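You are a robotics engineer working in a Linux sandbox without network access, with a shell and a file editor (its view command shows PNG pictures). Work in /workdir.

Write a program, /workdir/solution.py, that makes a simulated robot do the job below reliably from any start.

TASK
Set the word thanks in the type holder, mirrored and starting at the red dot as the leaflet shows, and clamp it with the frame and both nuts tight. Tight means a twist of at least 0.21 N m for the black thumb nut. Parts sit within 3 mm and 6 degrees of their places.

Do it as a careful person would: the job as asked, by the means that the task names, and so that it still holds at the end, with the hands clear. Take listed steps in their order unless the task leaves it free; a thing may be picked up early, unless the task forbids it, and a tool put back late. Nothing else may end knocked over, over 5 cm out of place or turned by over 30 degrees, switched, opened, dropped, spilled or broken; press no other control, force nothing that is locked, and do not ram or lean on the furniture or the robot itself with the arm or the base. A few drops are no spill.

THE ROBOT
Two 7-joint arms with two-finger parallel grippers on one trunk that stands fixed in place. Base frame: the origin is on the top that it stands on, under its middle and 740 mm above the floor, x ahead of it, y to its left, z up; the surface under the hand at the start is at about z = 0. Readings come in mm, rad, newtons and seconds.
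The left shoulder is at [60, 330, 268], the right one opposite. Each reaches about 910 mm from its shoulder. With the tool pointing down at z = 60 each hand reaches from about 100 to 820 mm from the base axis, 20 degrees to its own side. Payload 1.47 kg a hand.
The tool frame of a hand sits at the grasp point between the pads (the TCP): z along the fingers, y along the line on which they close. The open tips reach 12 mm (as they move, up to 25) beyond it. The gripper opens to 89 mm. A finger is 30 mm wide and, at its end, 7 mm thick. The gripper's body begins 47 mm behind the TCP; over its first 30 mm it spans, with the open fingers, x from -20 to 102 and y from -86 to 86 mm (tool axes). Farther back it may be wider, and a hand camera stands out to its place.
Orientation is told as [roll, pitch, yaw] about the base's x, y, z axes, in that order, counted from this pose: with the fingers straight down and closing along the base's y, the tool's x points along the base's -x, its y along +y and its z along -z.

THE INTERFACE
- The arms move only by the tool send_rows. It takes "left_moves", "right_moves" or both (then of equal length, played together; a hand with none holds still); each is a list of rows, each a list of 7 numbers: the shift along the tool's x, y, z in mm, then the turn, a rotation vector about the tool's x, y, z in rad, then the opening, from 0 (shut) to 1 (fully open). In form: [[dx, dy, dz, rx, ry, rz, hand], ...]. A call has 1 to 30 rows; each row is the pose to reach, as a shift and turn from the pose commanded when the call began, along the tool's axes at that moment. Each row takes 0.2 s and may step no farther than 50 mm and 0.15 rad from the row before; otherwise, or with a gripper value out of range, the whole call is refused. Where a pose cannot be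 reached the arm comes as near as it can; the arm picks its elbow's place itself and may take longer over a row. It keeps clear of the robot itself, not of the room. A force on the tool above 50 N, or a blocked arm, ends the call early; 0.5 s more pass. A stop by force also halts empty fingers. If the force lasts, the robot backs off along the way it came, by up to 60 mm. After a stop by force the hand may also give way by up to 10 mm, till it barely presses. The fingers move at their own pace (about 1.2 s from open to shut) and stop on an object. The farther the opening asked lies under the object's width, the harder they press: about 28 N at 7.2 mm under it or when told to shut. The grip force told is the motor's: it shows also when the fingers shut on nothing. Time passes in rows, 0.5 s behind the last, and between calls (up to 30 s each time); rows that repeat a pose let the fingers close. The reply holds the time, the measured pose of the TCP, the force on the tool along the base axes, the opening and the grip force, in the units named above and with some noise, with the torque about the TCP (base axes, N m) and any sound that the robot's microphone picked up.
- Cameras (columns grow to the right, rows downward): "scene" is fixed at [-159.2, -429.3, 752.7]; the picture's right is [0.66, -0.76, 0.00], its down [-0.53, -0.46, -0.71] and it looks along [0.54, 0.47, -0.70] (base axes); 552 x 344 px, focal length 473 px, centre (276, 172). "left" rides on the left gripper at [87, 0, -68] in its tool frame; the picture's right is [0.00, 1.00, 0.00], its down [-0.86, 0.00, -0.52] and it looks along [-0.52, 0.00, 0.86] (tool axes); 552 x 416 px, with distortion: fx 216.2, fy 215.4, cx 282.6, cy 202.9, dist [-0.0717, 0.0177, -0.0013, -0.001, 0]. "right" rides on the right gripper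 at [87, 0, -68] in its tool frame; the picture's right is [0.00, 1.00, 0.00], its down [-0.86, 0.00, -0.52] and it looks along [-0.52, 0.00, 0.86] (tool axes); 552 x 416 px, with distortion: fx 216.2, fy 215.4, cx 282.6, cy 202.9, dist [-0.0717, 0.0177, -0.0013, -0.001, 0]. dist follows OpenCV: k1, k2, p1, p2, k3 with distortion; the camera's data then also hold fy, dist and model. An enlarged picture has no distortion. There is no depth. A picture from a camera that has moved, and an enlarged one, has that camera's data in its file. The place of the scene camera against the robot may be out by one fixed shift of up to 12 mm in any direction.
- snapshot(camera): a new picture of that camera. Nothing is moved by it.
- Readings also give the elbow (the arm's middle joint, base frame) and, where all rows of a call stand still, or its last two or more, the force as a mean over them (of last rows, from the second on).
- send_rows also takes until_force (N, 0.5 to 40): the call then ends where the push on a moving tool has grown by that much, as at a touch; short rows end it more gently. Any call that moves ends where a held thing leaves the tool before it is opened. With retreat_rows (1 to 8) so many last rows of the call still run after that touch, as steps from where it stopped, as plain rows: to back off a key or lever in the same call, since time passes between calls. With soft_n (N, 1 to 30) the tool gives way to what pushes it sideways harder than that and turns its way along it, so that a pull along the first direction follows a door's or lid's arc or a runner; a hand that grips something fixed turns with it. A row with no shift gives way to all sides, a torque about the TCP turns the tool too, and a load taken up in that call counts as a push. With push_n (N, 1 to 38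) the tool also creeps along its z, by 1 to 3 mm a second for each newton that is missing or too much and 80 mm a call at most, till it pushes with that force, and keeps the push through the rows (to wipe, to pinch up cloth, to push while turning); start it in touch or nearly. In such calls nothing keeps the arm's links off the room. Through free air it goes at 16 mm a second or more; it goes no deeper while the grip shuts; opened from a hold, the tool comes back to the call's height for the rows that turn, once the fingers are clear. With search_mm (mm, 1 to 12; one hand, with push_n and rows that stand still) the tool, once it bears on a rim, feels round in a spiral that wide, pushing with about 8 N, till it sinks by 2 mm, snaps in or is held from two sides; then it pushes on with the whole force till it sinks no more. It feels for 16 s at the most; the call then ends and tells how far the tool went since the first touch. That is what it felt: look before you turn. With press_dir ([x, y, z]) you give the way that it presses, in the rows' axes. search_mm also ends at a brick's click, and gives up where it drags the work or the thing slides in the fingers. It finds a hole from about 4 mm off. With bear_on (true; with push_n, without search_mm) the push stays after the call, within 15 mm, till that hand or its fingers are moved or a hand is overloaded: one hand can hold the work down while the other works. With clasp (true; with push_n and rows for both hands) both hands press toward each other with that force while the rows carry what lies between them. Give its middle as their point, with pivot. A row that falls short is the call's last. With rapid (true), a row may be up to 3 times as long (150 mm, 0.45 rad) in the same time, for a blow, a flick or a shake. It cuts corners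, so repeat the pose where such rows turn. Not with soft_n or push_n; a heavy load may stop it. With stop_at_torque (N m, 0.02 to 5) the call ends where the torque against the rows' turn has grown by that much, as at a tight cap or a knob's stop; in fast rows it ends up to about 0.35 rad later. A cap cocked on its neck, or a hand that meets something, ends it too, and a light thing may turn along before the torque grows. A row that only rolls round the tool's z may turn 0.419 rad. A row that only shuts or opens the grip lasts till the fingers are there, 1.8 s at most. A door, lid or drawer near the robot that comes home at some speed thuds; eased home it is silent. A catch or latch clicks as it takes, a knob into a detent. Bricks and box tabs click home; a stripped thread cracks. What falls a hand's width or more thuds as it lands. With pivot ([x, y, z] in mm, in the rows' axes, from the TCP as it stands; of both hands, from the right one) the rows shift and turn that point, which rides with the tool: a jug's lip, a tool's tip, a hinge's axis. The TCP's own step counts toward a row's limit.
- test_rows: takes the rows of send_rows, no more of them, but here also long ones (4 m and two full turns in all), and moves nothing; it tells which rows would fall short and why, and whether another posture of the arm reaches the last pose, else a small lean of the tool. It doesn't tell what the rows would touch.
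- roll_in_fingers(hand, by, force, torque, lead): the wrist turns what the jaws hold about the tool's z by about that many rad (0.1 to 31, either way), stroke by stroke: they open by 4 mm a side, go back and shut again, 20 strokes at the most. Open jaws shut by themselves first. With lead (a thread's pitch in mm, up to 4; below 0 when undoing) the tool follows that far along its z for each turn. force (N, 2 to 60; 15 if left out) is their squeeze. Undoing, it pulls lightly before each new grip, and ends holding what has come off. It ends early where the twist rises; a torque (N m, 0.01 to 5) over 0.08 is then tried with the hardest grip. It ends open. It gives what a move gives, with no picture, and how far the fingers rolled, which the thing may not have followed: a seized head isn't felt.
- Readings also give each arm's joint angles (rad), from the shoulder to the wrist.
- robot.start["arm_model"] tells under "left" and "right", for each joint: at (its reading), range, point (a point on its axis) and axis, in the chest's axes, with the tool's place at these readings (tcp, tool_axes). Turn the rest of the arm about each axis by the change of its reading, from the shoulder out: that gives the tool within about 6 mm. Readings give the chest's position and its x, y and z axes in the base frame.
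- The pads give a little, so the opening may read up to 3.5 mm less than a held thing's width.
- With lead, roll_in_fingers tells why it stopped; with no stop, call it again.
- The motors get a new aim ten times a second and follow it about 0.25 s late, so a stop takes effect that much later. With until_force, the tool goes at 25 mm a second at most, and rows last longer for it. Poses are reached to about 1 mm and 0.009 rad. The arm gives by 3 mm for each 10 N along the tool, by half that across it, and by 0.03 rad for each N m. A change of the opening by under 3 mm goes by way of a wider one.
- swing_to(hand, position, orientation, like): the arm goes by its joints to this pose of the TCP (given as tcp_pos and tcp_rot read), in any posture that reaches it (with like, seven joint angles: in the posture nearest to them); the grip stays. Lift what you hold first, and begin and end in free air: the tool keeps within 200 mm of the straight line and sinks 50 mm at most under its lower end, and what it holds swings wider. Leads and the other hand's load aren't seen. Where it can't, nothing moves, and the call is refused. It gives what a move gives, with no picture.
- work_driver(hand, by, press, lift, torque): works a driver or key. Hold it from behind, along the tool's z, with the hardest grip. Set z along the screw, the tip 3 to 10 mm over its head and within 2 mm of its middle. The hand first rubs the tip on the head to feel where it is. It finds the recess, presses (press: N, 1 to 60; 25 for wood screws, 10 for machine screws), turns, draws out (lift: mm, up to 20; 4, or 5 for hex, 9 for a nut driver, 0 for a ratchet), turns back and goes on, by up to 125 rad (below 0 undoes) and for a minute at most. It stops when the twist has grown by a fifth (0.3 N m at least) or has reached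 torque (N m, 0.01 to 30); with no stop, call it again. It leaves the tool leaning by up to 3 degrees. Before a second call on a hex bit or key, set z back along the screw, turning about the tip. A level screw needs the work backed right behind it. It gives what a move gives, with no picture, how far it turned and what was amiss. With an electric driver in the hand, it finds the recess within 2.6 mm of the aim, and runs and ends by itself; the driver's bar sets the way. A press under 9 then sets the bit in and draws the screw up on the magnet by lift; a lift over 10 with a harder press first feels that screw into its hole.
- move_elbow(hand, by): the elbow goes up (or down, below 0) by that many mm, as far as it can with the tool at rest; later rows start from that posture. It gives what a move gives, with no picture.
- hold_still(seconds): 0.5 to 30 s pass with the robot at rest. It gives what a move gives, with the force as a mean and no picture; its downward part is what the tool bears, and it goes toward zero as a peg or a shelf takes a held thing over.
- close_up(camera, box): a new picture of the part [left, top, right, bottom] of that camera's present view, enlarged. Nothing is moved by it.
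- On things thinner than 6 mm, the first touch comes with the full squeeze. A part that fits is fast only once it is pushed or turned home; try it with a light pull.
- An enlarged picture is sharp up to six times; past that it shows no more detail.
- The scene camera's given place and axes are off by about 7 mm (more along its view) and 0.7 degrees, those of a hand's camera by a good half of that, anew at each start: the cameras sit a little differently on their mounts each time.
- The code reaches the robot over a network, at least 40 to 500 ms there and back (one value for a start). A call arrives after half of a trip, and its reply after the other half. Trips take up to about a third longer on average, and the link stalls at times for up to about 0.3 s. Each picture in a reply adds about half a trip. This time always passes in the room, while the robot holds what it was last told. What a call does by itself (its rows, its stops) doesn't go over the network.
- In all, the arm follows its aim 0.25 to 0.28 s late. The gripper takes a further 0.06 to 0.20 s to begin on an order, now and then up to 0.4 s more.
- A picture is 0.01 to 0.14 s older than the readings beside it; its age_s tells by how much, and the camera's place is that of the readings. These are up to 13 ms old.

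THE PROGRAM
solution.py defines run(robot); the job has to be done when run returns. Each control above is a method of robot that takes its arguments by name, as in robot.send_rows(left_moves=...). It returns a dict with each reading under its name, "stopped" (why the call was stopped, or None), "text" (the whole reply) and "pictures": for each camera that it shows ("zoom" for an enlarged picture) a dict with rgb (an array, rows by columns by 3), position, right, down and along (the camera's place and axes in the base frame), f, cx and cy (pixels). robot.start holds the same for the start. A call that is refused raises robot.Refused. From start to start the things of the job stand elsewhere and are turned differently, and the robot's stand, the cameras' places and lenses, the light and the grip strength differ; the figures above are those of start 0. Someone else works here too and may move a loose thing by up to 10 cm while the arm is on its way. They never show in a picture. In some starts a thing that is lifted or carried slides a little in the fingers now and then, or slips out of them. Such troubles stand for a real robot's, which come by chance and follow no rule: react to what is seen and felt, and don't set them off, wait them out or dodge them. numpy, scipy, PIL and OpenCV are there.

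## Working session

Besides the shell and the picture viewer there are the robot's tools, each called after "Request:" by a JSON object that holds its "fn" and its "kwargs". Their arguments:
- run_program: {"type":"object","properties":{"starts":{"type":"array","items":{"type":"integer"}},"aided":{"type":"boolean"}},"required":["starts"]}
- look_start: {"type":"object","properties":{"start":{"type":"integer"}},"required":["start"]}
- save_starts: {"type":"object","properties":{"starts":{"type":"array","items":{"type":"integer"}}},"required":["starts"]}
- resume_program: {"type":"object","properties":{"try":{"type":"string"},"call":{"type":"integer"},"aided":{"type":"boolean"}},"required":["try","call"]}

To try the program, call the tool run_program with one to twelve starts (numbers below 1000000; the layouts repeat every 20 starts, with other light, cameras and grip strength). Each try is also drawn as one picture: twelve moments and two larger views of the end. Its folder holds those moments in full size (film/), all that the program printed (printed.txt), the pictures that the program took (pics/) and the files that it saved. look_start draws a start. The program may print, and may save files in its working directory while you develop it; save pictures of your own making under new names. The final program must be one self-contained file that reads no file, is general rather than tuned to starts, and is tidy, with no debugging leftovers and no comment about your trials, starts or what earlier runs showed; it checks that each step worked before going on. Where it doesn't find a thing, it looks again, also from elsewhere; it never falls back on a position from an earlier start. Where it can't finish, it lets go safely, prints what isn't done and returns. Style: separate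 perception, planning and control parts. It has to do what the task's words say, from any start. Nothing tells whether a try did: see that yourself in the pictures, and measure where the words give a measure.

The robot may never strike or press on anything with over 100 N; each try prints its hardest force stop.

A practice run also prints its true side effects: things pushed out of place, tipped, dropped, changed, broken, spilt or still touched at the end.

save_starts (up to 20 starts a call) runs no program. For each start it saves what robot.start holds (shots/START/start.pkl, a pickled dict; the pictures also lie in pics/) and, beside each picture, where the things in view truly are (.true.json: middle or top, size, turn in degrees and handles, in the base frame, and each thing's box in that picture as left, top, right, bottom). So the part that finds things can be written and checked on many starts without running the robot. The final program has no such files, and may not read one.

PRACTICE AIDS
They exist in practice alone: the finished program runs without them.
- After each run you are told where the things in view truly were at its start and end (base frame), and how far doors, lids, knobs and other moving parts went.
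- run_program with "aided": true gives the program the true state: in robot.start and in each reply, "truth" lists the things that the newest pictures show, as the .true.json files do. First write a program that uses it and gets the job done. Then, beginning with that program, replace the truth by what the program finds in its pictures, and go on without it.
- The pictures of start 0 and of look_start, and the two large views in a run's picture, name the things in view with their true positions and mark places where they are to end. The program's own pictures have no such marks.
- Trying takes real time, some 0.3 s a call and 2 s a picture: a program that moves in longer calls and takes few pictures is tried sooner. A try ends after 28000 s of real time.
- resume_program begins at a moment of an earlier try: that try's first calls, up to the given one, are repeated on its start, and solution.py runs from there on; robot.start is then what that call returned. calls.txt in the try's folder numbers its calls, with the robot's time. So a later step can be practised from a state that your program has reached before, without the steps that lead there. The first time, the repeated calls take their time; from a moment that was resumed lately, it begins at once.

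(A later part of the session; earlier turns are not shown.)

```bash
cd /workdir; cat src/a_base.py src/b_shapes.py
```

```text
"""Sets the word THANKS in a type holder and clamps it with the frame and two thumb nuts.

Perception fits edge models of the parts to enlarged pictures of the hand cameras.
Planning picks views, grips and paths that the arms reach and that touch nothing else.
Control moves the hands by sight and touch and checks each step before the next one.
Lengths are in mm, forces in N; poses are 4 x 4 matrices in the base frame.
"""
import copy
import heapq
import itertools
from collections import Counter
from contextlib import suppress
from dataclasses import dataclass
from functools import cached_property, lru_cache, partial
from operator import itemgetter

import cv2
import numpy as np
from scipy.spatial import KDTree
from scipy.spatial.transform import Rotation


class Setback(Exception):
    """A step did not work; it may be tried again after a new look."""


class NoWay(Setback):
    """No free way leads to a pose; the hand has not set out."""


# ======================================================================================
# Rigid motions
# ======================================================================================

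def rigid(axes=np.eye(3), origin=(0, 0, 0)):
    pose = np.eye(4)
    pose[:3, :3], pose[:3, 3] = axes, origin
    return pose


def shift(x=0.0, y=0.0, z=0.0):
    return rigid(origin=(x, y, z))


def spin(vector):
    """The rotation matrix of a rotation vector."""
    return cv2.Rodrigues(np.asarray(vector, float))[0]


def turn(axis, degrees):
    return rigid(spin(np.radians(degrees) * np.eye(3)["xyz".index(axis)]))


def yaws(step, span=360):
    return [turn("z", yaw) for yaw in np.arange(0, span, step)]


def inverse(pose):
    return rigid(pose[:3, :3].T, -pose[:3, :3].T @ pose[:3, 3])


def moved(pose, points):
    return np.asarray(points, float) @ pose[:3, :3].T + pose[:3, 3]


def from_step(step):
    """The pose of six numbers: a shift and a rotation vector."""
    return rigid(spin(step[3:]), step[:3])


def to_step(pose):
    return np.r_[pose[:3, 3], Rotation.from_matrix(pose[:3, :3]).as_rotvec()]


def between(first, second, share):
    return first @ from_step(share * to_step(inverse(first) @ second))


def length(vectors):
    return np.linalg.norm(vectors, axis=-1)


def unit(vectors):
    return vectors / (length(vectors)[..., None] + 1e-12)


def angle(first, second):
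    return np.degrees(np.arccos(np.clip(np.dot(first, second), -1, 1)))


def apart(first, second):
    """The distance (mm) and the angle (degrees) between two poses."""
    step = to_step(inverse(first) @ second)
    return length(step[:3]), np.degrees(length(step[3:]))


def near(first, second, distance, degrees):
    return bool(np.all(np.array(apart(first, second)) < (distance, degrees)))


UP = np.array([0.0, 0.0, 1.0])
DOWN = turn("y", 180)  # the tool's axes at orientation zero


def tilt(pose):
    return angle(pose[:3, 2], UP)


def heading(pose):
    """The turn about the vertical that a nearly level pose has."""
    return turn("z", np.degrees(np.arctan2(pose[1, 0], pose[0, 0])))


# ======================================================================================
# The shapes of the parts and of the hand
# ======================================================================================

class Solid:
    """A convex prism over a counter-clockwise polygon."""

    def __init__(self, polygon, bottom, top):
        sides = unit(np.roll(polygon, -1, 0) - polygon)[:, ::-1] * (1, -1)
        self.normals = np.r_[at_height(sides, 0), [UP, -UP]]
        self.offsets = np.r_[(sides * polygon).sum(1), top, -bottom]
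        self.corners = np.r_[at_height(polygon, bottom), at_height(polygon, top)]

    def placed(self, pose):
        solid = copy.copy(self)
        solid.normals, solid.corners = self.normals @ pose[:3, :3].T, moved(pose, self.corners)
        solid.offsets = self.offsets + solid.normals @ pose[:3, 3]
        return solid

    def heights(self, points):
        """For each point, how far it lies outside each face."""
        return (self.normals @ points.T).T - self.offsets

    def distance(self, points):
        return self.heights(points).max(-1)

    def hides(self, points, eye, margin):
        """Which of the points cannot be seen from the eye."""
        heights = self.heights(points)
        rates = self.heights(eye) - heights
        crossings = (margin - heights) / np.where(rates == 0, 1e-9, rates)
        enters = np.where(rates < 0, crossings, 0).max(1).clip(0)
        return enters < np.where(rates >= 0, crossings, 1).min(1).clip(max=1)

    def cloud(self):
        """Points on the solid's skin."""
        spacing = np.clip(np.ptp(self.corners, axis=0).max() / 8, 4, 12)
        spans = zip(self.corners.min(0), self.corners.max(0))
        points = grid(*(np.linspace(a, b, int((b - a) / spacing) + 2) for a, b in spans))
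        return np.r_[self.corners, points[abs(self.distance(points) + 1) < 1.01]]


def grid(*axes):
    return np.stack(np.meshgrid(*axes, indexing="ij"), -1).reshape(-1, len(axes)).astype(float)


def at_height(points, z):
    return np.c_[points, np.full(len(points), float(z))]


def rectangle(half_x, half_y, x=0.0, y=0.0):
    return np.array([(-1, -1), (1, -1), (1, 1), (-1, 1)]) * (half_x, half_y) + (x, y)


def ring(radius, sides, x=0.0, y=0.0):
    angles = (np.arange(sides) + 0.5) * 2 * np.pi / sides
    return np.c_[x + radius * np.cos(angles), y + radius * np.sin(angles)]


def edge(start, end, spacing, outward=UP, rounding=0.0, crease=1.0):
    """Samples of an edge: place, direction, outward diagonal, radius of its rounding and
    its weight where it shows as a crease rather than as an outline."""
    start, end = np.array(start, float), np.array(end, float)
    count = max(1, round(length(end - start) / spacing))
    places = start + (np.arange(count)[:, None] + 0.8) / (count + 0.6) * (end - start)
    return np.c_[places, np.tile(np.r_[unit(end - start), outward, rounding, crease], (count, 1))]


def rim(polygon, z, spacings, rounding=0.0, crease=1.0, facing=1):
    """The edges round a level face; a clockwise polygon is a hole."""
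    corners = at_height(polygon, z)
    return np.vstack([edge(a, b, spacing, unit(np.cross(unit(b - a), UP) + facing * UP), rounding, crease)
                      for a, b, spacing in zip(corners, np.roll(corners, -1, 0), np.resize(spacings, len(corners)))])


def uprights(polygon, bottom, top, spacing, rounding=0.0, crease=0.3):
    outward = unit(unit(polygon - np.roll(polygon, 1, 0)) + unit(polygon - np.roll(polygon, -1, 0)))
    return np.vstack([edge((*corner, bottom), (*corner, top), spacing, (*out, 0), rounding, crease)
                      for corner, out in zip(polygon, outward)])


class Shape:
    """A part in its own frame: solids, edges to fit, dabs of colour (name, places, normal)
    and the number of turns about z in which it looks the same."""

    def __init__(self, name, solids, edges=(), dabs=(), symmetry=1):
        self.name, self.solids, self.dabs, self.symmetry = name, solids, dabs, symmetry
        self.edges = np.vstack([np.zeros((0, 11)), *edges])
        corners = np.vstack([solid.corners for solid in solids] or [self.edges[:, :3]])
        self.corners = grid(*zip(corners.min(0), corners.max(0)))
        self.middle = self.corners.mean(0)
        self.radius = length(self.corners[0] - self.middle)

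    @cached_property
    def cloud(self):
        return np.vstack([solid.cloud() for solid in self.solids])


@dataclass(eq=False)
class Part:
    """A shape at a pose."""

    shape: Shape
    pose: np.ndarray

    @property
    def middle(self):
        return moved(self.pose, self.shape.middle)

    @property
    def corners(self):
        return moved(self.pose, self.shape.corners)

    @property
    def cloud(self):
        return moved(self.pose, self.shape.cloud)

    @property
    def lowest(self):
        return self.cloud[:, 2].min()

    def distance(self, points):
        local = moved(inverse(self.pose), points)
        return np.min([solid.distance(local) for solid in self.shape.solids], 0)

    def hides(self, points, eye, margin):
        back = inverse(self.pose)
        points, eye = moved(back, points), moved(back, eye)
        return np.any([solid.hides(points, eye, margin) for solid in self.shape.solids], 0)

    def carried(self, motion):
        return Part(self.shape, motion @ self.pose)

    def twins(self):
        """The same part in each of its equivalent poses."""
        return [Part(self.shape, self.pose @ yaw) for yaw in yaws(360 / self.shape.symmetry)]


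def most_like(pose, parts):
    """The part that is turned the least from a pose."""
    return min(parts, key=lambda part: apart(part.pose, pose)[1])


def clearance(body, obstacles):
    """The least distance of a body from the table and the obstacles, up to 30 mm."""
    points = body.cloud
    least = min(30.0, points[:, 2].min())
    for obstacle in obstacles:
        close = points[length(points - obstacle.middle) < obstacle.shape.radius + 30]
        least = obstacle.distance(close).min(initial=least)
    return least


def joined(name, parts):
    """One shape made of several parts."""
    edges = []
    for part in parts:
        places, along, outward, rest = np.split(part.shape.edges, (3, 6, 9), 1)
        edges.append(np.c_[moved(part.pose, places), along @ part.pose[:3, :3].T, outward @ part.pose[:3, :3].T, rest])
    return Shape(name, [solid.placed(part.pose) for part in parts for solid in part.shape.solids], edges)


# A type: x across the letter, y toward the letter's top, z from its foot to its face.
WORD = "THANKS"
TYPE_WIDTH = dict(T=18.0, H=24.0, A=22.5, N=21.0, K=19.5, S=16.5)
TYPE_DEPTH, TYPE_HEIGHT, LETTER_HEIGHT = 22.0, 34.0, 35.2
FOOT_DEPTH, FOOT_HEIGHT = 32.0, 12.0
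STROKE_RADIUS = 1.39
S_BOW = [(-4.1, 5.9), (-2.3, 7.3), (0, 7.75), (2.4, 7.25), (4.1, 5.8), (4.7, 3.8), (3.95, 1.8), (2, 0.45)]
STROKES = dict(
    T=[[(-6.5, 7.7), (6.5, 7.7)], [(0, 7.7), (0, -7.7)]],
    H=[[(-8.5, -7.7), (-8.5, 7.7)], [(8.5, -7.7), (8.5, 7.7)], [(-8.5, 0), (8.5, 0)]],
    A=[[(-7.7, -7.7), (0, 7.7), (7.7, -7.7)], [(-5, -2.4), (5, -2.4)]],
    N=[[(-7, 7.7), (-7, -7.7), (7, 7.7), (7, -7.7)]],
    K=[[(6.25, 7.7), (6.25, -7.7)], [(6.25, -1.4), (-6.25, 7.7)], [(1.9, 1.8), (-6.25, -7.7)]],
    S=[S_BOW + [(-x, -y) for x, y in S_BOW[::-1]]])


def type_shape(letter):
    half = TYPE_WIDTH[letter] / 2
    body, foot = rectangle(half, TYPE_DEPTH / 2), rectangle(half, FOOT_DEPTH / 2)
    strokes = [at_height(np.array(pair), LETTER_HEIGHT)
               for line in STROKES[letter] for pair in zip(line, line[1:])]

    def off_strokes(points):
        return np.min([length((points - a - np.outer(((points - a) @ (b - a) / length(b - a) ** 2)
                                                     .clip(0, 1), b - a))[:, :2]) for a, b in strokes], 0)

    outline = np.vstack([edge(a + side, b + side, 1.2) for a, b in strokes
                         for side in np.outer((-1, 1), np.cross(unit(b - a), UP)) * STROKE_RADIUS])
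    face = grid(np.arange(1.2 - half, half - 1, 1.2), np.arange(-9.6, 10, 1.2), [LETTER_HEIGHT])
    dabs = [("cream", face[off_strokes(face) < 0.8], UP),
            ("black", face[off_strokes(face) > 2.4][::2] - (0, 0, 0.6), UP),
            ("brass", grid((-6, -2, 2, 6), np.arange(-14, 15, 4), [0]), -UP)]
    for side in (-1, 1):
        dabs += [("brass", grid([side * half], (-8, -3, 3, 8), np.arange(3, 32, 4)), (side, 0, 0)),
                 ("brass", grid((-6, -2, 2, 6), [side * TYPE_DEPTH / 2], (16, 21, 26, 31)), (0, side, 0))]
    edges = [outline[off_strokes(outline[:, :3]) > STROKE_RADIUS - 0.1],
             rim(body, TYPE_HEIGHT, 2, 0.5), uprights(body, FOOT_HEIGHT, TYPE_HEIGHT, 2, 0.5),
             rim(foot, FOOT_HEIGHT, 2, 0.5, 0.3), uprights(foot, 0, FOOT_HEIGHT, 2, 0.5),
             rim(foot, 0, 2, 0.5, 0.3, facing=-1)]
    return Shape(f"letter {letter}", [Solid(body, 0, TYPE_HEIGHT), Solid(foot, 0, FOOT_HEIGHT)], edges, dabs,
                 symmetry=2 if letter in "HNS" else 1)


# The holder: x toward the end with the red dot, y toward the letters' tops, z from its underside.
PLATE_TOP, WALL_TOP, BOSS_TOP, STUD_TOP, STUD_X = 12.0, 20.0, 24.0, 43.0, 100.0
RED_DOT = np.array([52.3, -26.0, 12.3])
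POCKET_LENGTH = 123.1


def holder_shape():
    edges = [rim(rectangle(119.5, 29.5), PLATE_TOP, 4), rim(rectangle(67.2, 21.2), WALL_TOP, 4),
             rim(rectangle(63.3, 18), WALL_TOP, 2.5), rim(rectangle(POCKET_LENGTH / 2, 16.25)[::-1], WALL_TOP - 1.75, 3, crease=0.3)]
    solids = [Solid(rectangle(120, 30), 0, PLATE_TOP)]
    for side in (-1, 1):
        x = side * STUD_X
        edges += [rim(ring(11.65, 36, x), BOSS_TOP, 3), rim(ring(2, 24, x), STUD_TOP, 3)]
        solids += [Solid(ring(12, 12, x), 0, BOSS_TOP), Solid(ring(3.2, 8, x), 0, STUD_TOP),
                   Solid(rectangle(67.5, 1.6, y=side * 19.9), 0, WALL_TOP),
                   Solid(rectangle(1.95, 21.5, x=side * 65.55), 0, WALL_TOP)]
    return Shape("holder", solids, edges, [("steel", grid(np.arange(-80, 81, 10), (-26, 26), [PLATE_TOP]), UP)])


FRAME_WIDTH, FRAME_HEIGHT = 44.0, 5.0


def frame_shape():
    outer, window = rectangle(118, FRAME_WIDTH / 2), rectangle(62.8, 12)[::-1]
    edges, solids = [], []
    for polygon in (outer, window, ring(3.7, 60, -STUD_X)[::-1], ring(3.7, 60, STUD_X)[::-1]):
        edges += [rim(polygon, FRAME_HEIGHT, (4, 0.6), 0.4, 0.3), rim(polygon, 0, (4, 0.6), 0.4, 0.2, facing=-1)]
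    for side in (-1, 1):
        solids += [Solid(rectangle(118, 5, y=side * 17), 0, FRAME_HEIGHT),
                   Solid(rectangle(27.6, 22, x=side * 90.4), 0, FRAME_HEIGHT)]
    ends = np.outer((-1, 1), (64.8, 94.3, 105.7, 116)).ravel()
    dabs = [("blue", grid(np.arange(-110, 111, 20), (-17, 17), [FRAME_HEIGHT]), UP),
            ("blue", grid(ends, (-1.5, -0.5, 0.5, 1.5), [FRAME_HEIGHT]), UP)]
    return Shape("frame", solids, edges, dabs, symmetry=2)


NUT_FLATS, NUT_HEIGHT, COLLAR_HEIGHT = 27.1, 14.0, 3.0
THREAD_LENGTH, THREAD_PITCH = 6.0, 1.0  # above its thread a nut slides freely on the stud


def nut_shape():
    outer, collar, bore = ring(NUT_FLATS / 2 / np.cos(np.pi / 12), 12), ring(10, 24), ring(3.3, 12)[::-1]
    edges = [rim(outer, NUT_HEIGHT, 1.5, 0.8, 0.4), uprights(outer, 4, NUT_HEIGHT - 1, 1.5, crease=0),
             rim(bore, NUT_HEIGHT - 0.3, 2, crease=0.7), rim(outer, COLLAR_HEIGHT, 2, 0.8, 0.4, facing=-1),
             rim(collar, 0, 2.5, crease=0.4, facing=-1)]
    dabs = [("black", at_height(ring(9, 12), z), normal) for z, normal in ((0, -UP), (NUT_HEIGHT, UP))]
    dabs += [("black", np.array([(*corner, 7.0)]), unit(np.r_[corner, 0])) for corner in outer]
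    return Shape("nut", [Solid(outer, COLLAR_HEIGHT, NUT_HEIGHT), Solid(collar, 0, NUT_HEIGHT)], edges, dabs, symmetry=12)


BOARD_HALF, BOARD_TOP, RAIL_TOP = np.array([145.0, 300.0]), 8.0, 18.0


def board_shape():
    outline = rectangle(*BOARD_HALF)
    return Shape("board", [Solid(outline, 0, BOARD_TOP)], [rim(outline, BOARD_TOP, 8)])


def surroundings_shape():
    """Round the board: the frame's rails, the leaflet, two walls and the wall shelves."""
    leaflet = Solid(rectangle(60, 310, x=60), -50, 290).placed(shift(x=158) @ turn("y", 18))
    solids = [leaflet, Solid(rectangle(50, 900, x=410), 0, 900), Solid(rectangle(900, 50, y=-670), 0, 900)]
    for side in (-1, 1):
        solids += [Solid(rectangle(37, 6, 85, side * 60), 0, RAIL_TOP),
                   Solid(rectangle(140, 200, 240, side * 525), 310, 520)]
    return Shape("surroundings", solids)


TYPES = {letter: type_shape(letter) for letter in WORD}
HOLDER, FRAME, NUT = holder_shape(), frame_shape(), nut_shape()
BOARD, SURROUNDINGS = board_shape(), surroundings_shape()

# Where the parts belong, in the holder's frame.
ROW_LENGTH = sum(TYPE_WIDTH.values())
LETTER_SEATS = [Part(TYPES[letter], shift(ROW_LENGTH / 2 - end + TYPE_WIDTH[letter] / 2, 0, PLATE_TOP))
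                for letter, end in zip(WORD, np.cumsum([TYPE_WIDTH[letter] for letter in WORD]))]
FRAME_SEAT = Part(FRAME, shift(z=BOSS_TOP))
NUT_SEATS = [Part(NUT, shift(side * STUD_X, 0, BOSS_TOP + FRAME_HEIGHT)) for side in (1, -1)]
SEATS = [*LETTER_SEATS, FRAME_SEAT, *NUT_SEATS]

FULL_GAP, FINGER_HALF = 89.0, 16.0
FINGER_GAPS = (0, 22, 44.7, 66.6, 88.8)


def tip_reach(gap):
    """How far the finger tips stand beyond the TCP."""
    return float(np.interp(gap, FINGER_GAPS, (24.02, 24.85, 23.19, 19.12, 11.86)))


def finger_outline(gap):
    """The edges of the fingers that the hand's own camera sees against the background."""
    pad, tip = gap / 2 + np.interp(gap, FINGER_GAPS, (-0.92, 0.24, 0.53, 0.71, 0.81)), tip_reach(gap)
    lines = [((14.93, 2.7, 1.27), (14.93, 6.3, 1.27), 0.4), ((14.93, 6.97, 2.3), (14.93, 6.97, 13), 1),
             ((-11, 0, 0), (11, 0, 0), 1.5), ((-15.99, 0, 6), (-15.99, 0, 35), 1.5)]
    if gap < 30:
        lines += [((6.65, 10, 10.32), (6.65, 13, 10.32), 0.4), ((6.65, 14.09, 11.3), (6.65, 14.09, 25), 1.2)]
    return Shape("fingers", [], [edge(*[(x, side * (pad + out), tip - back) for x, out, back in ends], spacing)
                                 for *ends, spacing in lines for side in (-1, 1)])


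@lru_cache(maxsize=None)
def gripper_shape(gap):
    """The fingers, their links and the gripper's body, in the tool's frame."""
    tip = tip_reach(gap)
    blocks = [(FINGER_HALF, 0, 7.5, 0, 44), (8, 7, 15, 10, 44), (15, 5, 23, 32, 58), (15, 1, 32, 52, 70),
              (15, -5, 42, 62, 100)]
    solids = [Solid(rectangle(half, (far - near) / 2, y=side * (gap + near + far) / 2), tip - top, tip - end)
              for half, near, far, end, top in blocks for side in (-1, 1)]
    solids += [Solid(rectangle(20, 45), -77, -47), Solid(ring(1, 8) * (45, 60), -160, -77)]
    return Shape("gripper", solids)


@lru_cache(maxsize=None)
def hand_shape(gap):
    """The gripper with its camera and the wrist."""
    solids = [Solid(rectangle(36, 23, x=78), -105, -72), Solid(rectangle(3, 23, x=103), -72, -55),
              Solid(ring(48, 8), -310, -160)]
    return Shape("hand", gripper_shape(gap).solids + solids)


def stand_shape(shoulders):
    """The trunk and the arms' columns."""
    solids = [Solid(ring(58, 12), 0, 100), Solid(rectangle(45, 22, x=45), 95, 122), Solid(ring(25, 8), 0, 900)]
    for x, y, z in shoulders:
        solids += [Solid(ring(70, 16, x + 10, y), 0, 50), Solid(ring(56, 12, x, y), 0, z + 50)]
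    return Shape("stand", solids)
```

```bash
cd /workdir; cat src/c_see.py
```

```text
# ======================================================================================
# Perception
# ======================================================================================

NOMINAL_MOUNT = shift(86.6, 0, -68.2) @ turn("y", -31.143) @ turn("z", 90)
MOUNT_SPREAD = np.array([10, 10, 10, 0.01, 0.01, 0.01])
EDGE_NOISE = 0.4  # mm per sample, made generous because neighbouring samples err alike
SURE, LIKELY = 0.78, 0.5  # scores
UPRIGHT = 40  # degrees of tilt at most
WORK_MIDDLE = (300, 0)
FREE = np.array([20, 20, 20, 0.5, 0.5, 0.5])
SAME_LEVEL = np.array([20, 20, 0.1, 0.001, 0.001, 0.5])


class Camera:
    """A hand camera's true place on its tool, and the offset of its reported poses."""

    def __init__(self, picture):
        self.lens = np.array([[picture["f"], 0, picture["cx"]],
                              [0, picture.get("fy", picture["f"]), picture["cy"]], [0, 0, 1]])
        self.distortion = np.array(picture.get("dist", np.zeros(5)), float)
        self.size = np.array(picture["rgb"].shape[1::-1])
        self.mount = NOMINAL_MOUNT
        self.offset = np.eye(4)
        self.pairs = []

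    def compare(self, reported, measured):
        """Takes in the tool's pose as a picture tells it and as the arm tells it."""
        self.pairs.append((reported, measured))
        axes = spin(np.mean([to_step(b @ inverse(a))[3:] for a, b in self.pairs], 0))
        self.offset = rigid(axes, np.mean([b[:3, 3] - axes @ a[:3, 3] for a, b in self.pairs], 0))

    def box(self, tool, points, margin):
        """The part of the plain picture that shows these points with a margin (mm)."""
        local = moved(inverse(tool @ self.mount), points)
        local[:, 2] = local[:, 2].clip(20)
        rays = at_height((local[:, :2] / local[:, 2:]).clip(-1.5, 1.5), 1)
        pixels = cv2.projectPoints(rays, np.zeros(3), np.zeros(3), self.lens, self.distortion)[0][:, 0]
        border = margin * self.lens[0, 0] / local[:, 2:]
        low = (pixels - border).min(0).clip(0, self.size - 40)
        high = (pixels + border).max(0).clip(low + 40, self.size)
        return [int(value) for value in (*low, *high)]


class View:
    """An enlarged picture of a hand camera."""

    def __init__(self, picture, camera, gap):
        self.camera, self.gap = camera, gap
        self.focal, self.centre = picture["f"], np.array([picture["cx"], picture["cy"]])
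        axes = Rotation.from_matrix(np.transpose([picture[key] for key in ("right", "down", "along")]))
        self.reported_tool = rigid(axes.as_matrix(), picture["position"]) @ inverse(NOMINAL_MOUNT)
        self.colours = cv2.GaussianBlur(picture["rgb"].astype(np.float32), (0, 0), 0.8)
        self.brightness = float(np.percentile(self.colours[::4, ::4, 0], 80))
        self.shades = np.log(self.colours + 0.15 * self.brightness + 1)
        self.size = np.array(self.colours.shape[1::-1])

    @property
    def tool(self):
        return self.camera.offset @ self.reported_tool

    @property
    def pose(self):
        return self.tool @ self.camera.mount

    @property
    def eye(self):
        return self.pose[:3, 3]

    def pixels(self, points):
        local = moved(inverse(self.pose), points)
        return local[..., :2] / local[..., 2:].clip(1) * self.focal + self.centre

    def inside(self, pixels):
        return ((pixels > 3) & (pixels < self.size - 4)).all(-1)

    def shows(self, points, others=(), margin=0.5):
        """Which points lie in the picture, hidden neither by the hand nor by other parts."""
        seen, eye = self.inside(self.pixels(points)), self.eye
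        for part in (Part(gripper_shape(round(self.gap)), self.tool), *others):
            seen &= ~part.hides(points, eye, margin)
        return seen


def sample(image, pixels):
    pixels = pixels.astype(np.float32)
    return cv2.remap(image, pixels[..., 0], pixels[..., 1], cv2.INTER_LINEAR, borderMode=cv2.BORDER_REPLICATE)


def ramp(values, zero, one):
    return np.clip((values - zero) / (one - zero), 0, 1)


def likeness(colour, rgb, brightness):
    """From 0 to 1, how much pixels look like one of the parts' colours."""
    red, green, blue = np.moveaxis(rgb + 2.0, -1, 0)
    if colour == "brass":
        glare = ramp(red / min(brightness, 220), 1.0, 1.1)
        return np.maximum(glare, ramp(blue / red, 0.58, 0.38) * ramp(green / red, 0.35, 0.5))
    if colour == "black":
        return ramp(np.maximum(red, blue) / brightness, 0.8, 0.6) * ramp(blue / red, 0.35, 0.48)
    if colour == "cream":
        return ramp(red / brightness, 0.25, 0.45) * ramp(blue / red, 0.3, 0.42)
    if colour == "blue":
        return ramp(blue / red, 1.05, 1.25)
    if colour == "red":
        return ramp(green / red, 0.72, 0.55) * ramp(blue / green, 0.6, 0.8)
    return ramp(blue / red, 0.7, 0.85) * ramp(blue / red, 1.45, 1.25)


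def colour_score(view, part, others=()):
    """The share of a part's visible skin that has its colours."""
    if not part.shape.dabs:
        return 1.0
    eye, values = view.eye, [np.zeros(1)]
    for colour, places, normal in part.shape.dabs:
        points = moved(part.pose, places)
        if unit(eye - points.mean(0)) @ part.pose[:3, :3] @ normal > 0.3:
            points = points[view.shows(points, others) & ~part.hides(points, eye, -0.1)]
            if len(points):
                values.append(likeness(colour, sample(view.colours, view.pixels(points)[None])[0], view.brightness))
    return float(np.concatenate(values).mean())


def facing_edges(part, eye):
    """Places, directions and weights of the edges that a part shows to an eye (own frame)."""
    edges, eye = part.shape.edges, moved(inverse(part.pose), eye)
    places, along, outward = edges[:, :3], edges[:, 3:6], edges[:, 6:9]
    across = np.cross(along, unit(places - eye))
    weights, across = length(across), unit(across)
    agreement = (across * outward).sum(1)
    outline = abs(agreement) > np.where(edges[:, 10] > 0, 0.707, 0.96)
    weights = weights * np.where(outline, 1, edges[:, 10])
    for solid in part.shape.solids:
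        weights[solid.hides(places, eye, -0.03)] = 0
    bulge = np.where(outline[:, None], across * np.sign(agreement)[:, None], outward)
    places = places + edges[:, 9:10] * (bulge - np.sqrt(2) * outward)
    keep = weights > 0.1
    return places[keep], along[keep], weights[keep]


class Matches:
    """For each visible edge sample of a part, the nearby edge in a view, as a plane of sight."""

    LEAST_CONTRAST = 0.02

    def __init__(self, view, part, others, reach):
        places, along, weights = facing_edges(part, view.eye)
        points = moved(part.pose, places)
        seen = view.shows(points, others) if part.shape.solids else view.inside(view.pixels(points))
        self.view, self.places, self.expected = view, places[seen], weights[seen]
        self.weights, self.planes, self.pixel = np.zeros(0), np.zeros((0, 3)), 1.0
        if not seen.any():
            return
        pixels = view.pixels(points[seen])
        tangents = unit(view.pixels(moved(part.pose, self.places + 0.1 * along[seen])) - pixels)
        normals = tangents[:, ::-1] * (1, -1)
        self.pixel = moved(inverse(view.pose), points[seen])[:, 2].mean() / view.focal
        offsets, contrast = self.strongest_steps(pixels, tangents, normals, max(2.0, reach / self.pixel))
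        rays = at_height((pixels + offsets[:, None] * normals - view.centre) / view.focal, 1)
        self.planes = unit(np.cross(rays, at_height(tangents, 0)))
        self.weights = self.expected * ramp(contrast, self.LEAST_CONTRAST, 2.5 * self.LEAST_CONTRAST)

    def strongest_steps(self, pixels, tangents, normals, reach):
        steps = 0.5 * np.arange(-int(2 * reach) - 2, int(2 * reach) + 3)
        lines = pixels[:, None] + steps[None, :, None] * normals[:, None]
        profiles = np.mean([sample(self.view.colours, lines + k * tangents[:, None]) for k in (-2, 0, 2)], 0)
        profiles /= profiles.mean(1, keepdims=True) + 0.15 * self.view.brightness + 1
        slopes = length(profiles[:, 2:] - profiles[:, :-2])
        before, here, after, steps = slopes[:, :-2], slopes[:, 1:-1], slopes[:, 2:], steps[2:-2]
        merit = np.sqrt(here) * (here > before) * (here >= after) * np.exp(-(steps / reach) ** 2)
        best = np.arange(len(pixels)), merit.argmax(1)
        bend = before[best] - 2 * here[best] + after[best] - 1e-9
        fraction = (0.5 * (before[best] - after[best]) / bend).clip(-1, 1)
        return steps[best[1]] + 0.5 * fraction, here[best] * (merit[best] > 0)

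    def misses(self, pose):
        """How far each sample lies off its plane, and how that changes with the pose."""
        relative = inverse(self.view.pose) @ pose
        planes = self.planes @ relative[:3, :3]
        return (moved(relative, self.places) * self.planes).sum(1), np.c_[planes, np.cross(self.places, planes)]

    def share(self, pose):
        """The share of the expected edges that is found in place."""
        close = ramp(abs(self.misses(pose)[0]) / max(0.3, self.pixel), 1.5, 0.8)
        return float(self.weights @ close / (self.expected.sum() + 3))


def align(start, sights, reaches, spread, others=()):
    """The pose near a start that lays the shape of each (view, shape) onto its edges."""
    pose, stiffness = start, (EDGE_NOISE / np.asarray(spread)) ** 2
    for reach in reaches:
        found = [Matches(view, Part(shape, pose), others, reach) for view, shape in sights]
        for _ in range(4):
            curvature, pull = np.diag(stiffness), stiffness * to_step(inverse(start) @ pose)
            for matches in found:
                misses, slopes = matches.misses(pose)
                scale = max(0.15, reach / 3, 0.5 * matches.pixel)
                weights = matches.weights / (1 + (misses / scale) ** 2) / max(1, 2.5 * matches.pixel) ** 2
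                curvature += slopes.T * weights @ slopes
                pull += slopes.T @ (weights * misses)
            pose = pose @ from_step(-np.linalg.solve(curvature, pull))
    return pose


def fit(part, views, reaches=(2, 1.5, 1.2, 0.7, 0.4), spread=FREE, others=()):
    return Part(part.shape, align(part.pose, [(view, part.shape) for view in views], reaches, spread, others))


def score(part, views, others=()):
    """From 0 to 1, how well a part's edges and colours agree with the views."""
    return float(np.mean([Matches(view, part, others, 0.6).share(part.pose) * colour_score(view, part, others)
                          for view in views]))


def edge_maps(view, centre, half, cell, bins):
    """For each direction, how strong an edge the view shows over a level square."""
    steps = np.arange(-half, half + 1) * cell
    pixels = view.pixels(grid(steps, steps, [0]) + centre).reshape(len(steps), len(steps), 2)
    blur = 0.4 * cell * view.focal / length(view.eye - centre)
    flat = sample(cv2.GaussianBlur(view.shades, (0, 0), blur), pixels)
    along_x, along_y = (cv2.Sobel(flat, -1, *order) / 8 for order in ((0, 1), (1, 0)))
    doubled = ((along_x + 1j * along_y) ** 2).sum(-1)
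    strength, phase = view.inside(pixels) * abs(doubled) / (abs(doubled) + 0.04 ** 2), np.angle(doubled)
    return np.float32([cv2.GaussianBlur(strength * (np.cos(phase - 2 * np.pi * k / bins).clip(0) ** 2 - 0.15),
                                        (0, 0), 0.8) for k in range(bins)])


def sweep(views, guesses, radius, cell, peaks=1):
    """Slides each guessed part over a level square; gives (merit, part) for its best places."""
    bins, slide = 12, int(radius / cell)
    centre = np.mean([guess.middle for guess in guesses], 0)
    stretch = np.clip(1.2 / unit(views[0].eye - centre)[2], 1.5, 4) if guesses[0].shape.radius < 30 else 1.5
    half = slide + int(stretch * guesses[0].shape.radius / cell) + 4
    windows = [np.lib.stride_tricks.sliding_window_view(edge_maps(view, centre, half, cell, bins),
                                                        (2 * slide + 1,) * 2, (1, 2)) for view in views]
    eyes, results = [view.eye for view in views], []
    for guess in guesses:
        merits = 0
        for eye, window in zip(eyes, windows):
            places, along, weights = (values[::2] for values in facing_edges(guess, eye))
            rays = moved(guess.pose, np.array([places, places + 0.1 * along])) - eye
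            spots, ahead = (rays * (centre[2] - eye[2]) / rays[..., 2:] + eye - centre)[..., :2]
            normal = np.arctan2(*(ahead - spots).T[::-1]) + np.pi / 2
            cells = (np.round(spots / cell).astype(int) + half - slide).clip(0, 2 * (half - slide))
            patches = window[np.round(normal / np.pi * bins).astype(int) % bins, cells[:, 0], cells[:, 1]]
            merits = merits + np.tensordot(np.float32(weights), patches, 1) / (weights.sum() + 10)
        for _ in range(peaks):
            row, column = np.unravel_index(merits.argmax(), merits.shape)
            results.append((float(merits.max()), guess.carried(shift((row - slide) * cell, (column - slide) * cell))))
            cv2.circle(merits, (int(column), int(row)), int(45 / cell), 0, -1)
    return results


def leaders(candidates, count):
    """The best of (merit, part), leaving out near copies."""
    chosen = []
    for _, part in sorted(candidates, key=lambda candidate: -candidate[0]):
        if not any(near(part.pose, other.pose, 8, 14) for other in chosen):
            chosen.append(part)
        if len(chosen) == count:
            break
    return chosen


def calibrate(finger_views):
    """Finds the camera's place on its tool from views of the fingers."""
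    view = finger_views[0]
    guesses = [Part(finger_outline(view.gap), shift(z=height) @ view.tool) for height in range(-12, 13, 2)]
    fingers = leaders(sweep([view], guesses, 16, 0.4), 1)[0]
    sights = [(view, finger_outline(view.gap)) for view in finger_views]
    view.camera.mount = inverse(align(fingers.pose, sights, (1, 1, 0.6, 0.4), MOUNT_SPREAD)) @ view.pose


def best_of(parts, views, others=()):
    """(score, part) for the part that agrees best with the views."""
    return max(((score(part, views, others), part) for part in parts), key=lambda pair: pair[0])


def find_board(views):
    guesses = [Part(BOARD, shift(*WORK_MIDDLE) @ turn("z", yaw)) for yaw in range(-12, 13)]
    return best_of([fit(part, views, (6, 4, 3, 2), SAME_LEVEL) for part in leaders(sweep(views, guesses, 220, 4), 3)],
                   views)


def spot_bars(views, shape, first):
    """Likely places of the holder or the frame in wide views, level with a first pose and within half a turn of it."""
    guesses = [Part(shape, shift(*WORK_MIDDLE) @ first @ yaw) for yaw in yaws(3, 180)]
    parts = [fit(part, views, (4, 3, 2), SAME_LEVEL) for part in leaders(sweep(views, guesses, 300, 3, 3), 8)]
    return sorted(parts, key=lambda part: -score(part, views))


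def top_view(view, height):
    """Points 2 mm apart at a height over the table, and their colours in a view."""
    points = grid(np.arange(0, 640, 2), np.arange(-640, 640, 2), [height]).reshape(320, 640, 3)
    return points, sample(np.uint8(view.colours), view.pixels(points))


def spot_blue_bars(view, known):
    """Level frames laid over the largest blue patches of a wide view."""
    points, flat = top_view(view, 25)
    blue = likeness("blue", flat, view.brightness) > 0.9
    blue[blue] = view.shows(points[blue], known, 4)
    blue = cv2.morphologyEx(np.uint8(blue), cv2.MORPH_OPEN, np.ones((3, 3)))
    patches = blue * cv2.connectedComponents(cv2.dilate(blue, np.ones((15, 15))))[1]
    for patch, size in Counter(patches[patches > 0]).most_common(2):
        middle, sides, yaw = cv2.minAreaRect(np.float32(points[patches == patch, :2]))
        if size > 300:
            yield Part(FRAME, shift(*middle, 25 - FRAME_HEIGHT) @ turn("z", yaw + 90 * np.argmax(sides)))


def spot_small_things(view, known):
    """Places where a wide view shows a spot that stands out from the surface round it."""
    points, flat = top_view(view, 18)
    ratio = np.log((flat + 12.0) / (cv2.medianBlur(flat, 51) + 12.0))
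    spots = (ratio[..., 2] < -0.6) | (ratio[..., 2] - ratio[..., 0] < -0.35)
    spots = cv2.morphologyEx(np.uint8(spots), cv2.MORPH_CLOSE, np.ones((5, 5)))
    spots[spots > 0] = view.shows(points[spots > 0], known, 4)
    share = cv2.GaussianBlur(np.float32(cv2.morphologyEx(spots, cv2.MORPH_OPEN, np.ones((5, 5)))), (0, 0), 5)
    peaks = (share == cv2.dilate(share, np.ones((15, 15)))) & (share > 0.2)
    return points[peaks][np.argsort(-share[peaks])]


def rested(shape, attitude, place, floor):
    """A part in an attitude with its middle over a place and its lowest corner on the floor."""
    pose = attitude @ shift(*-shape.middle)
    return Part(shape, shift(*place[:2], floor - Part(shape, pose).lowest) @ pose)


def upright_attitudes(shape):
    return yaws(10, 360 / shape.symmetry)


def fallen_attitudes(shape):
    if shape is NUT:
        return [yaw @ turn("x", 90) for yaw in yaws(10)] + [yaw @ turn("x", 180) for yaw in yaws(10, 30)]
    falls = [turn("y", 90), turn("x", 103), turn("x", 180), turn("y", -90), turn("x", -103)]
    return [yaw @ fall for fall in falls[:3 if shape.symmetry == 2 else 5] for yaw in yaws(10)]


def leaning_attitudes(shape):
    """The attitudes in which a part may lie on another or lean against it."""
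    rolls = np.arange(0, 181 if shape.symmetry > 1 else 360, 22.5)
    leans = [turn("x", roll) for roll in rolls]
    if shape is not NUT:
        leans += [lean for roll in rolls if roll % 180 for lean in (turn("y", roll), turn("y", 90) @ turn("z", roll))]
    return [yaw @ lean for lean in leans for yaw in yaws(12)]


def brink(board, place):
    """The point of the board's upper edge next to a place, with x pointing off the board."""
    sides = [board.pose @ turn("z", 90 * k) @ shift(BOARD_HALF[k % 2], 0, BOARD_TOP) for k in range(4)]
    side = max(sides, key=lambda side: moved(inverse(side), place)[0])
    return side @ shift(y=moved(inverse(side), place)[1])


def beyond_board(board, place):
    return moved(inverse(brink(board, place)), place)[0]


def tipped(part, board):
    """A part that stands level with the board's top, tipped over its edge down to the table."""
    hinge = brink(board, part.middle)
    points = moved(inverse(hinge) @ part.pose, part.shape.cloud)
    lean = np.degrees(np.arcsin(BOARD_TOP / points[points[:, 2] < 0.5, 0].max(initial=2 * BOARD_TOP)))
    return Part(part.shape, hinge @ turn("y", lean) @ inverse(hinge) @ part.pose)


def ways_to_rest(shape, attitude, place, board):
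    beyond = beyond_board(board, place)
    ways = [rested(shape, attitude, place, BOARD_TOP * (beyond < 5))]
    if -12 < beyond < 30:
        ways += [tipped(rested(shape, attitude, moved(brink(board, place), (out, 0, 0)), BOARD_TOP), board)
                 for out in (1, 9)]
    return ways


def best_match(views, guesses, radius, others=(), spread=FREE):
    """(score, part) for the best of the guesses after sliding and fitting them."""
    cell = min(1.0, 0.5 + guesses[0].shape.radius / 100)
    parts = leaders(sweep(views, guesses, radius, cell), 3 + len(guesses) // 200)
    parts = [fit(part, views, spread=spread, others=others) for part in parts]
    if guesses[0].shape is FRAME:  # few edges tell its place along its length
        parts += [fit(Part(FRAME, parts[0].pose @ shift(x)), views, (1, 0.7, 0.4), spread, others) for x in range(-5, 6)]
    return best_of(parts, views, others)


def turned_about(part, degrees):
    """The part turned about its own z by each of the angles."""
    return [Part(part.shape, part.pose @ turn("z", yaw)) for yaw in degrees]


def settle_holder(views, rough, board, others=()):
    """(score, part) for the holder near a rough place: on the board, on the table or leaning."""
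    def rests(part):
        level = Part(part.shape, shift(*part.middle[:2], BOARD_TOP) @ heading(part.pose))
        drift = (level.middle - tipped(level, board).middle)[:2]
        return [level, tipped(level.carried(shift(*drift)), board), level.carried(shift(z=-BOARD_TOP))]

    found, beyond = [], [beyond_board(board, place) for place in (rough.middle, *rough.corners)]
    for way in np.flatnonzero([beyond[0] < 15, beyond[0] > -15, min(beyond) > -15]):
        part = best_match(views, turned_about(rests(rough)[way], np.arange(-4, 5)), 10, others, SAME_LEVEL)[1]
        found.append(fit(rests(part)[way], views, (1.2, 0.7, 0.4), SAME_LEVEL, others))
    return best_of(found, views, others)


def seen_in_fingers(view, load):
    """(score, part) for a held part, in the tool's frame. A slide counts only where it fits clearly better."""
    def merit(part):
        step = (part.middle - held.middle) @ view.tool[:3, :3]
        change = length(step) + apart(part.pose, held.pose)[1] / 3
        return score(part, [view]) - abs(step[1]) / 10 - 0.08 * ramp(change, 2, 4)

    def slid(roll):
        slides = [shift(z=15) @ turn("y", roll * 22 / load.shape.radius) @ shift(z=sag - 15) for sag in (0, 4, 8)]
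        return best_match([view], [load.carried(view.tool @ slide) for slide in slides], 8, spread=between_pads)[1]

    held = load.carried(view.tool)
    between_pads = np.r_[FREE[:3], np.where(abs(load.pose[1, :3]) > 0.9, FREE[3:], 0.003)]
    starts = [part.carried(shift(*depth * unit(part.middle - view.eye)))
              for part in (held, max(map(slid, range(-32, 33, 8)), key=merit)) for depth in range(-8, 9, 2)]
    part = max((fit(start, [view], (1, 0.7, 0.4), between_pads) for start in starts), key=merit)
    return merit(part), most_like(load.pose, part.carried(inverse(view.tool)).twins())


def dot_redness(view, holder):
    """How red the view is where the holder's dot should be."""
    points = moved(holder.pose, grid(np.arange(-2.5, 3), np.arange(-2.5, 3), [0]) + RED_DOT)
    return float(likeness("red", sample(view.colours, view.pixels(points)[None]), view.brightness).mean())


def grounded(part, eye, supports):
    """One view tells depth and tilt poorly. So a nearly level part is levelled, and a part is slid
    along the line of sight until it rests on a support or the table; None where it nowhere does."""
    sight = part.middle - eye
    steepest = max((sign * axis for axis in part.pose[:3, :3].T for sign in (1, -1)), key=itemgetter(2))
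    if angle(steepest, UP) < 200 / part.shape.radius:
        part = part.carried(rigid(spin(np.cross(steepest, UP)), part.middle) @ shift(*-part.middle))
    shares = np.linspace(-1, 1, 101) * (4 / length(sight) if part.shape is FRAME else 0.05)
    sunk = np.array([clearance(part.carried(shift(*share * sight)), supports) < 0 for share in shares])
    contacts = shares[1:][sunk[1:] > sunk[:-1]]
    return part.carried(shift(*min(contacts, key=abs) * sight)) if len(contacts) else None


def small_guesses(place, eye, scene):
    """Rounds of guesses for a type or nut: upright, fallen, and then in any attitude on other things."""
    shapes = scene.unaccounted()
    for attitudes in (upright_attitudes, fallen_attitudes):
        yield [[way for attitude in attitudes(shape) for way in ways_to_rest(shape, attitude, place, scene.board)]
               for shape in shapes]
    spots = [eye + (place - eye) * (height - eye[2]) / (place - eye)[2] for height in (22, 46, 70)]
    yield [[Part(shape, shift(*spot) @ attitude @ shift(*-shape.middle)) for attitude in leaning_attitudes(shape)]
           for shape in shapes[:3] for spot in spots]


def frame_guesses(rough):
    """Rounds of guesses for the frame: much like a rough pose, and then leaning in any way."""
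    yield [[guess.carried(shift(z=rise)) for guess in turned_about(rough, range(-3, 4)) for rise in (-5, 0, 5)]]
    leans = grid(np.arange(-9, 10, 3), np.arange(-12, 13, 4), np.arange(-60, 61, 15))
    yield [[Part(FRAME, shift(*rough.middle[:2], height) @ heading(rough.pose) @ turn("z", yaw) @ turn("y", pitch)
                 @ turn("x", roll)) for yaw, pitch, roll in leans] for height in (15, 30, 45)]


def recognise(view, rounds, scene):
    """(score, part) for the best match among rounds of guesses; it stops after a round with a sure one."""
    found = []
    for rank, groups in enumerate(rounds):
        for guesses in groups:
            quality, part = best_match([view], guesses, 18, scene.things())
            resting = grounded(part, view.eye, [scene.board, *scene.fixtures, *scene.things()])
            found.append((quality - 0.02 * rank ** 2 - 0.15 * (not resting), resting or part))
        if max(found, key=itemgetter(0))[0] > SURE - 0.06 * rank:
            break
    return max(found, key=itemgetter(0))


class Scene:
    """What is known of the things on the table."""

    def __init__(self, shoulders):
        self.stand = Part(stand_shape(shoulders), np.eye(4))
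        self.board = None
        self.holder = None  # with all that has been set in it
        self.seated = {}  # for each filled seat, the part in the holder's frame
        self.loose = []

    @property
    def fixtures(self):
        return [self.stand] + ([Part(SURROUNDINGS, self.board.pose)] if self.board else [])

    def things(self, but=None):
        return [part for part in (self.holder, *self.loose) if part not in (None, but)]

    def forget(self, part):
        self.loose = [other for other in self.loose if other is not part]

    def replace(self, part, new):
        self.forget(part)
        self.loose.append(new)
        return new

    def assembly(self, but=None):
        """The holder with what has been set in its seats."""
        parts = [part for seat, part in self.seated.items() if seat is not but]
        return Part(joined("holder", [Part(HOLDER, np.eye(4)), *parts]), self.holder.pose)

    def fill(self, seat, part):
        self.seated[seat] = part.carried(inverse(self.holder.pose))
        self.holder = self.assembly()

    def count(self, shapes):
        return sum(part.shape in shapes for part in (*self.loose, *self.seated))

    def unaccounted(self):
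        """The small shapes that a newly seen thing may have. Only an upright letter is surely read."""
        read = [part.shape for part in (*self.loose, *self.seated) if tilt(part.pose) < UPRIGHT]
        return [NUT] * (self.count([NUT]) < 2) + [shape for shape in TYPES.values() if shape not in read]

    def contents(self):
        """The types and nuts in the holder."""
        return [part.carried(self.holder.pose) for part in self.seated.values() if part.shape is not FRAME]
```

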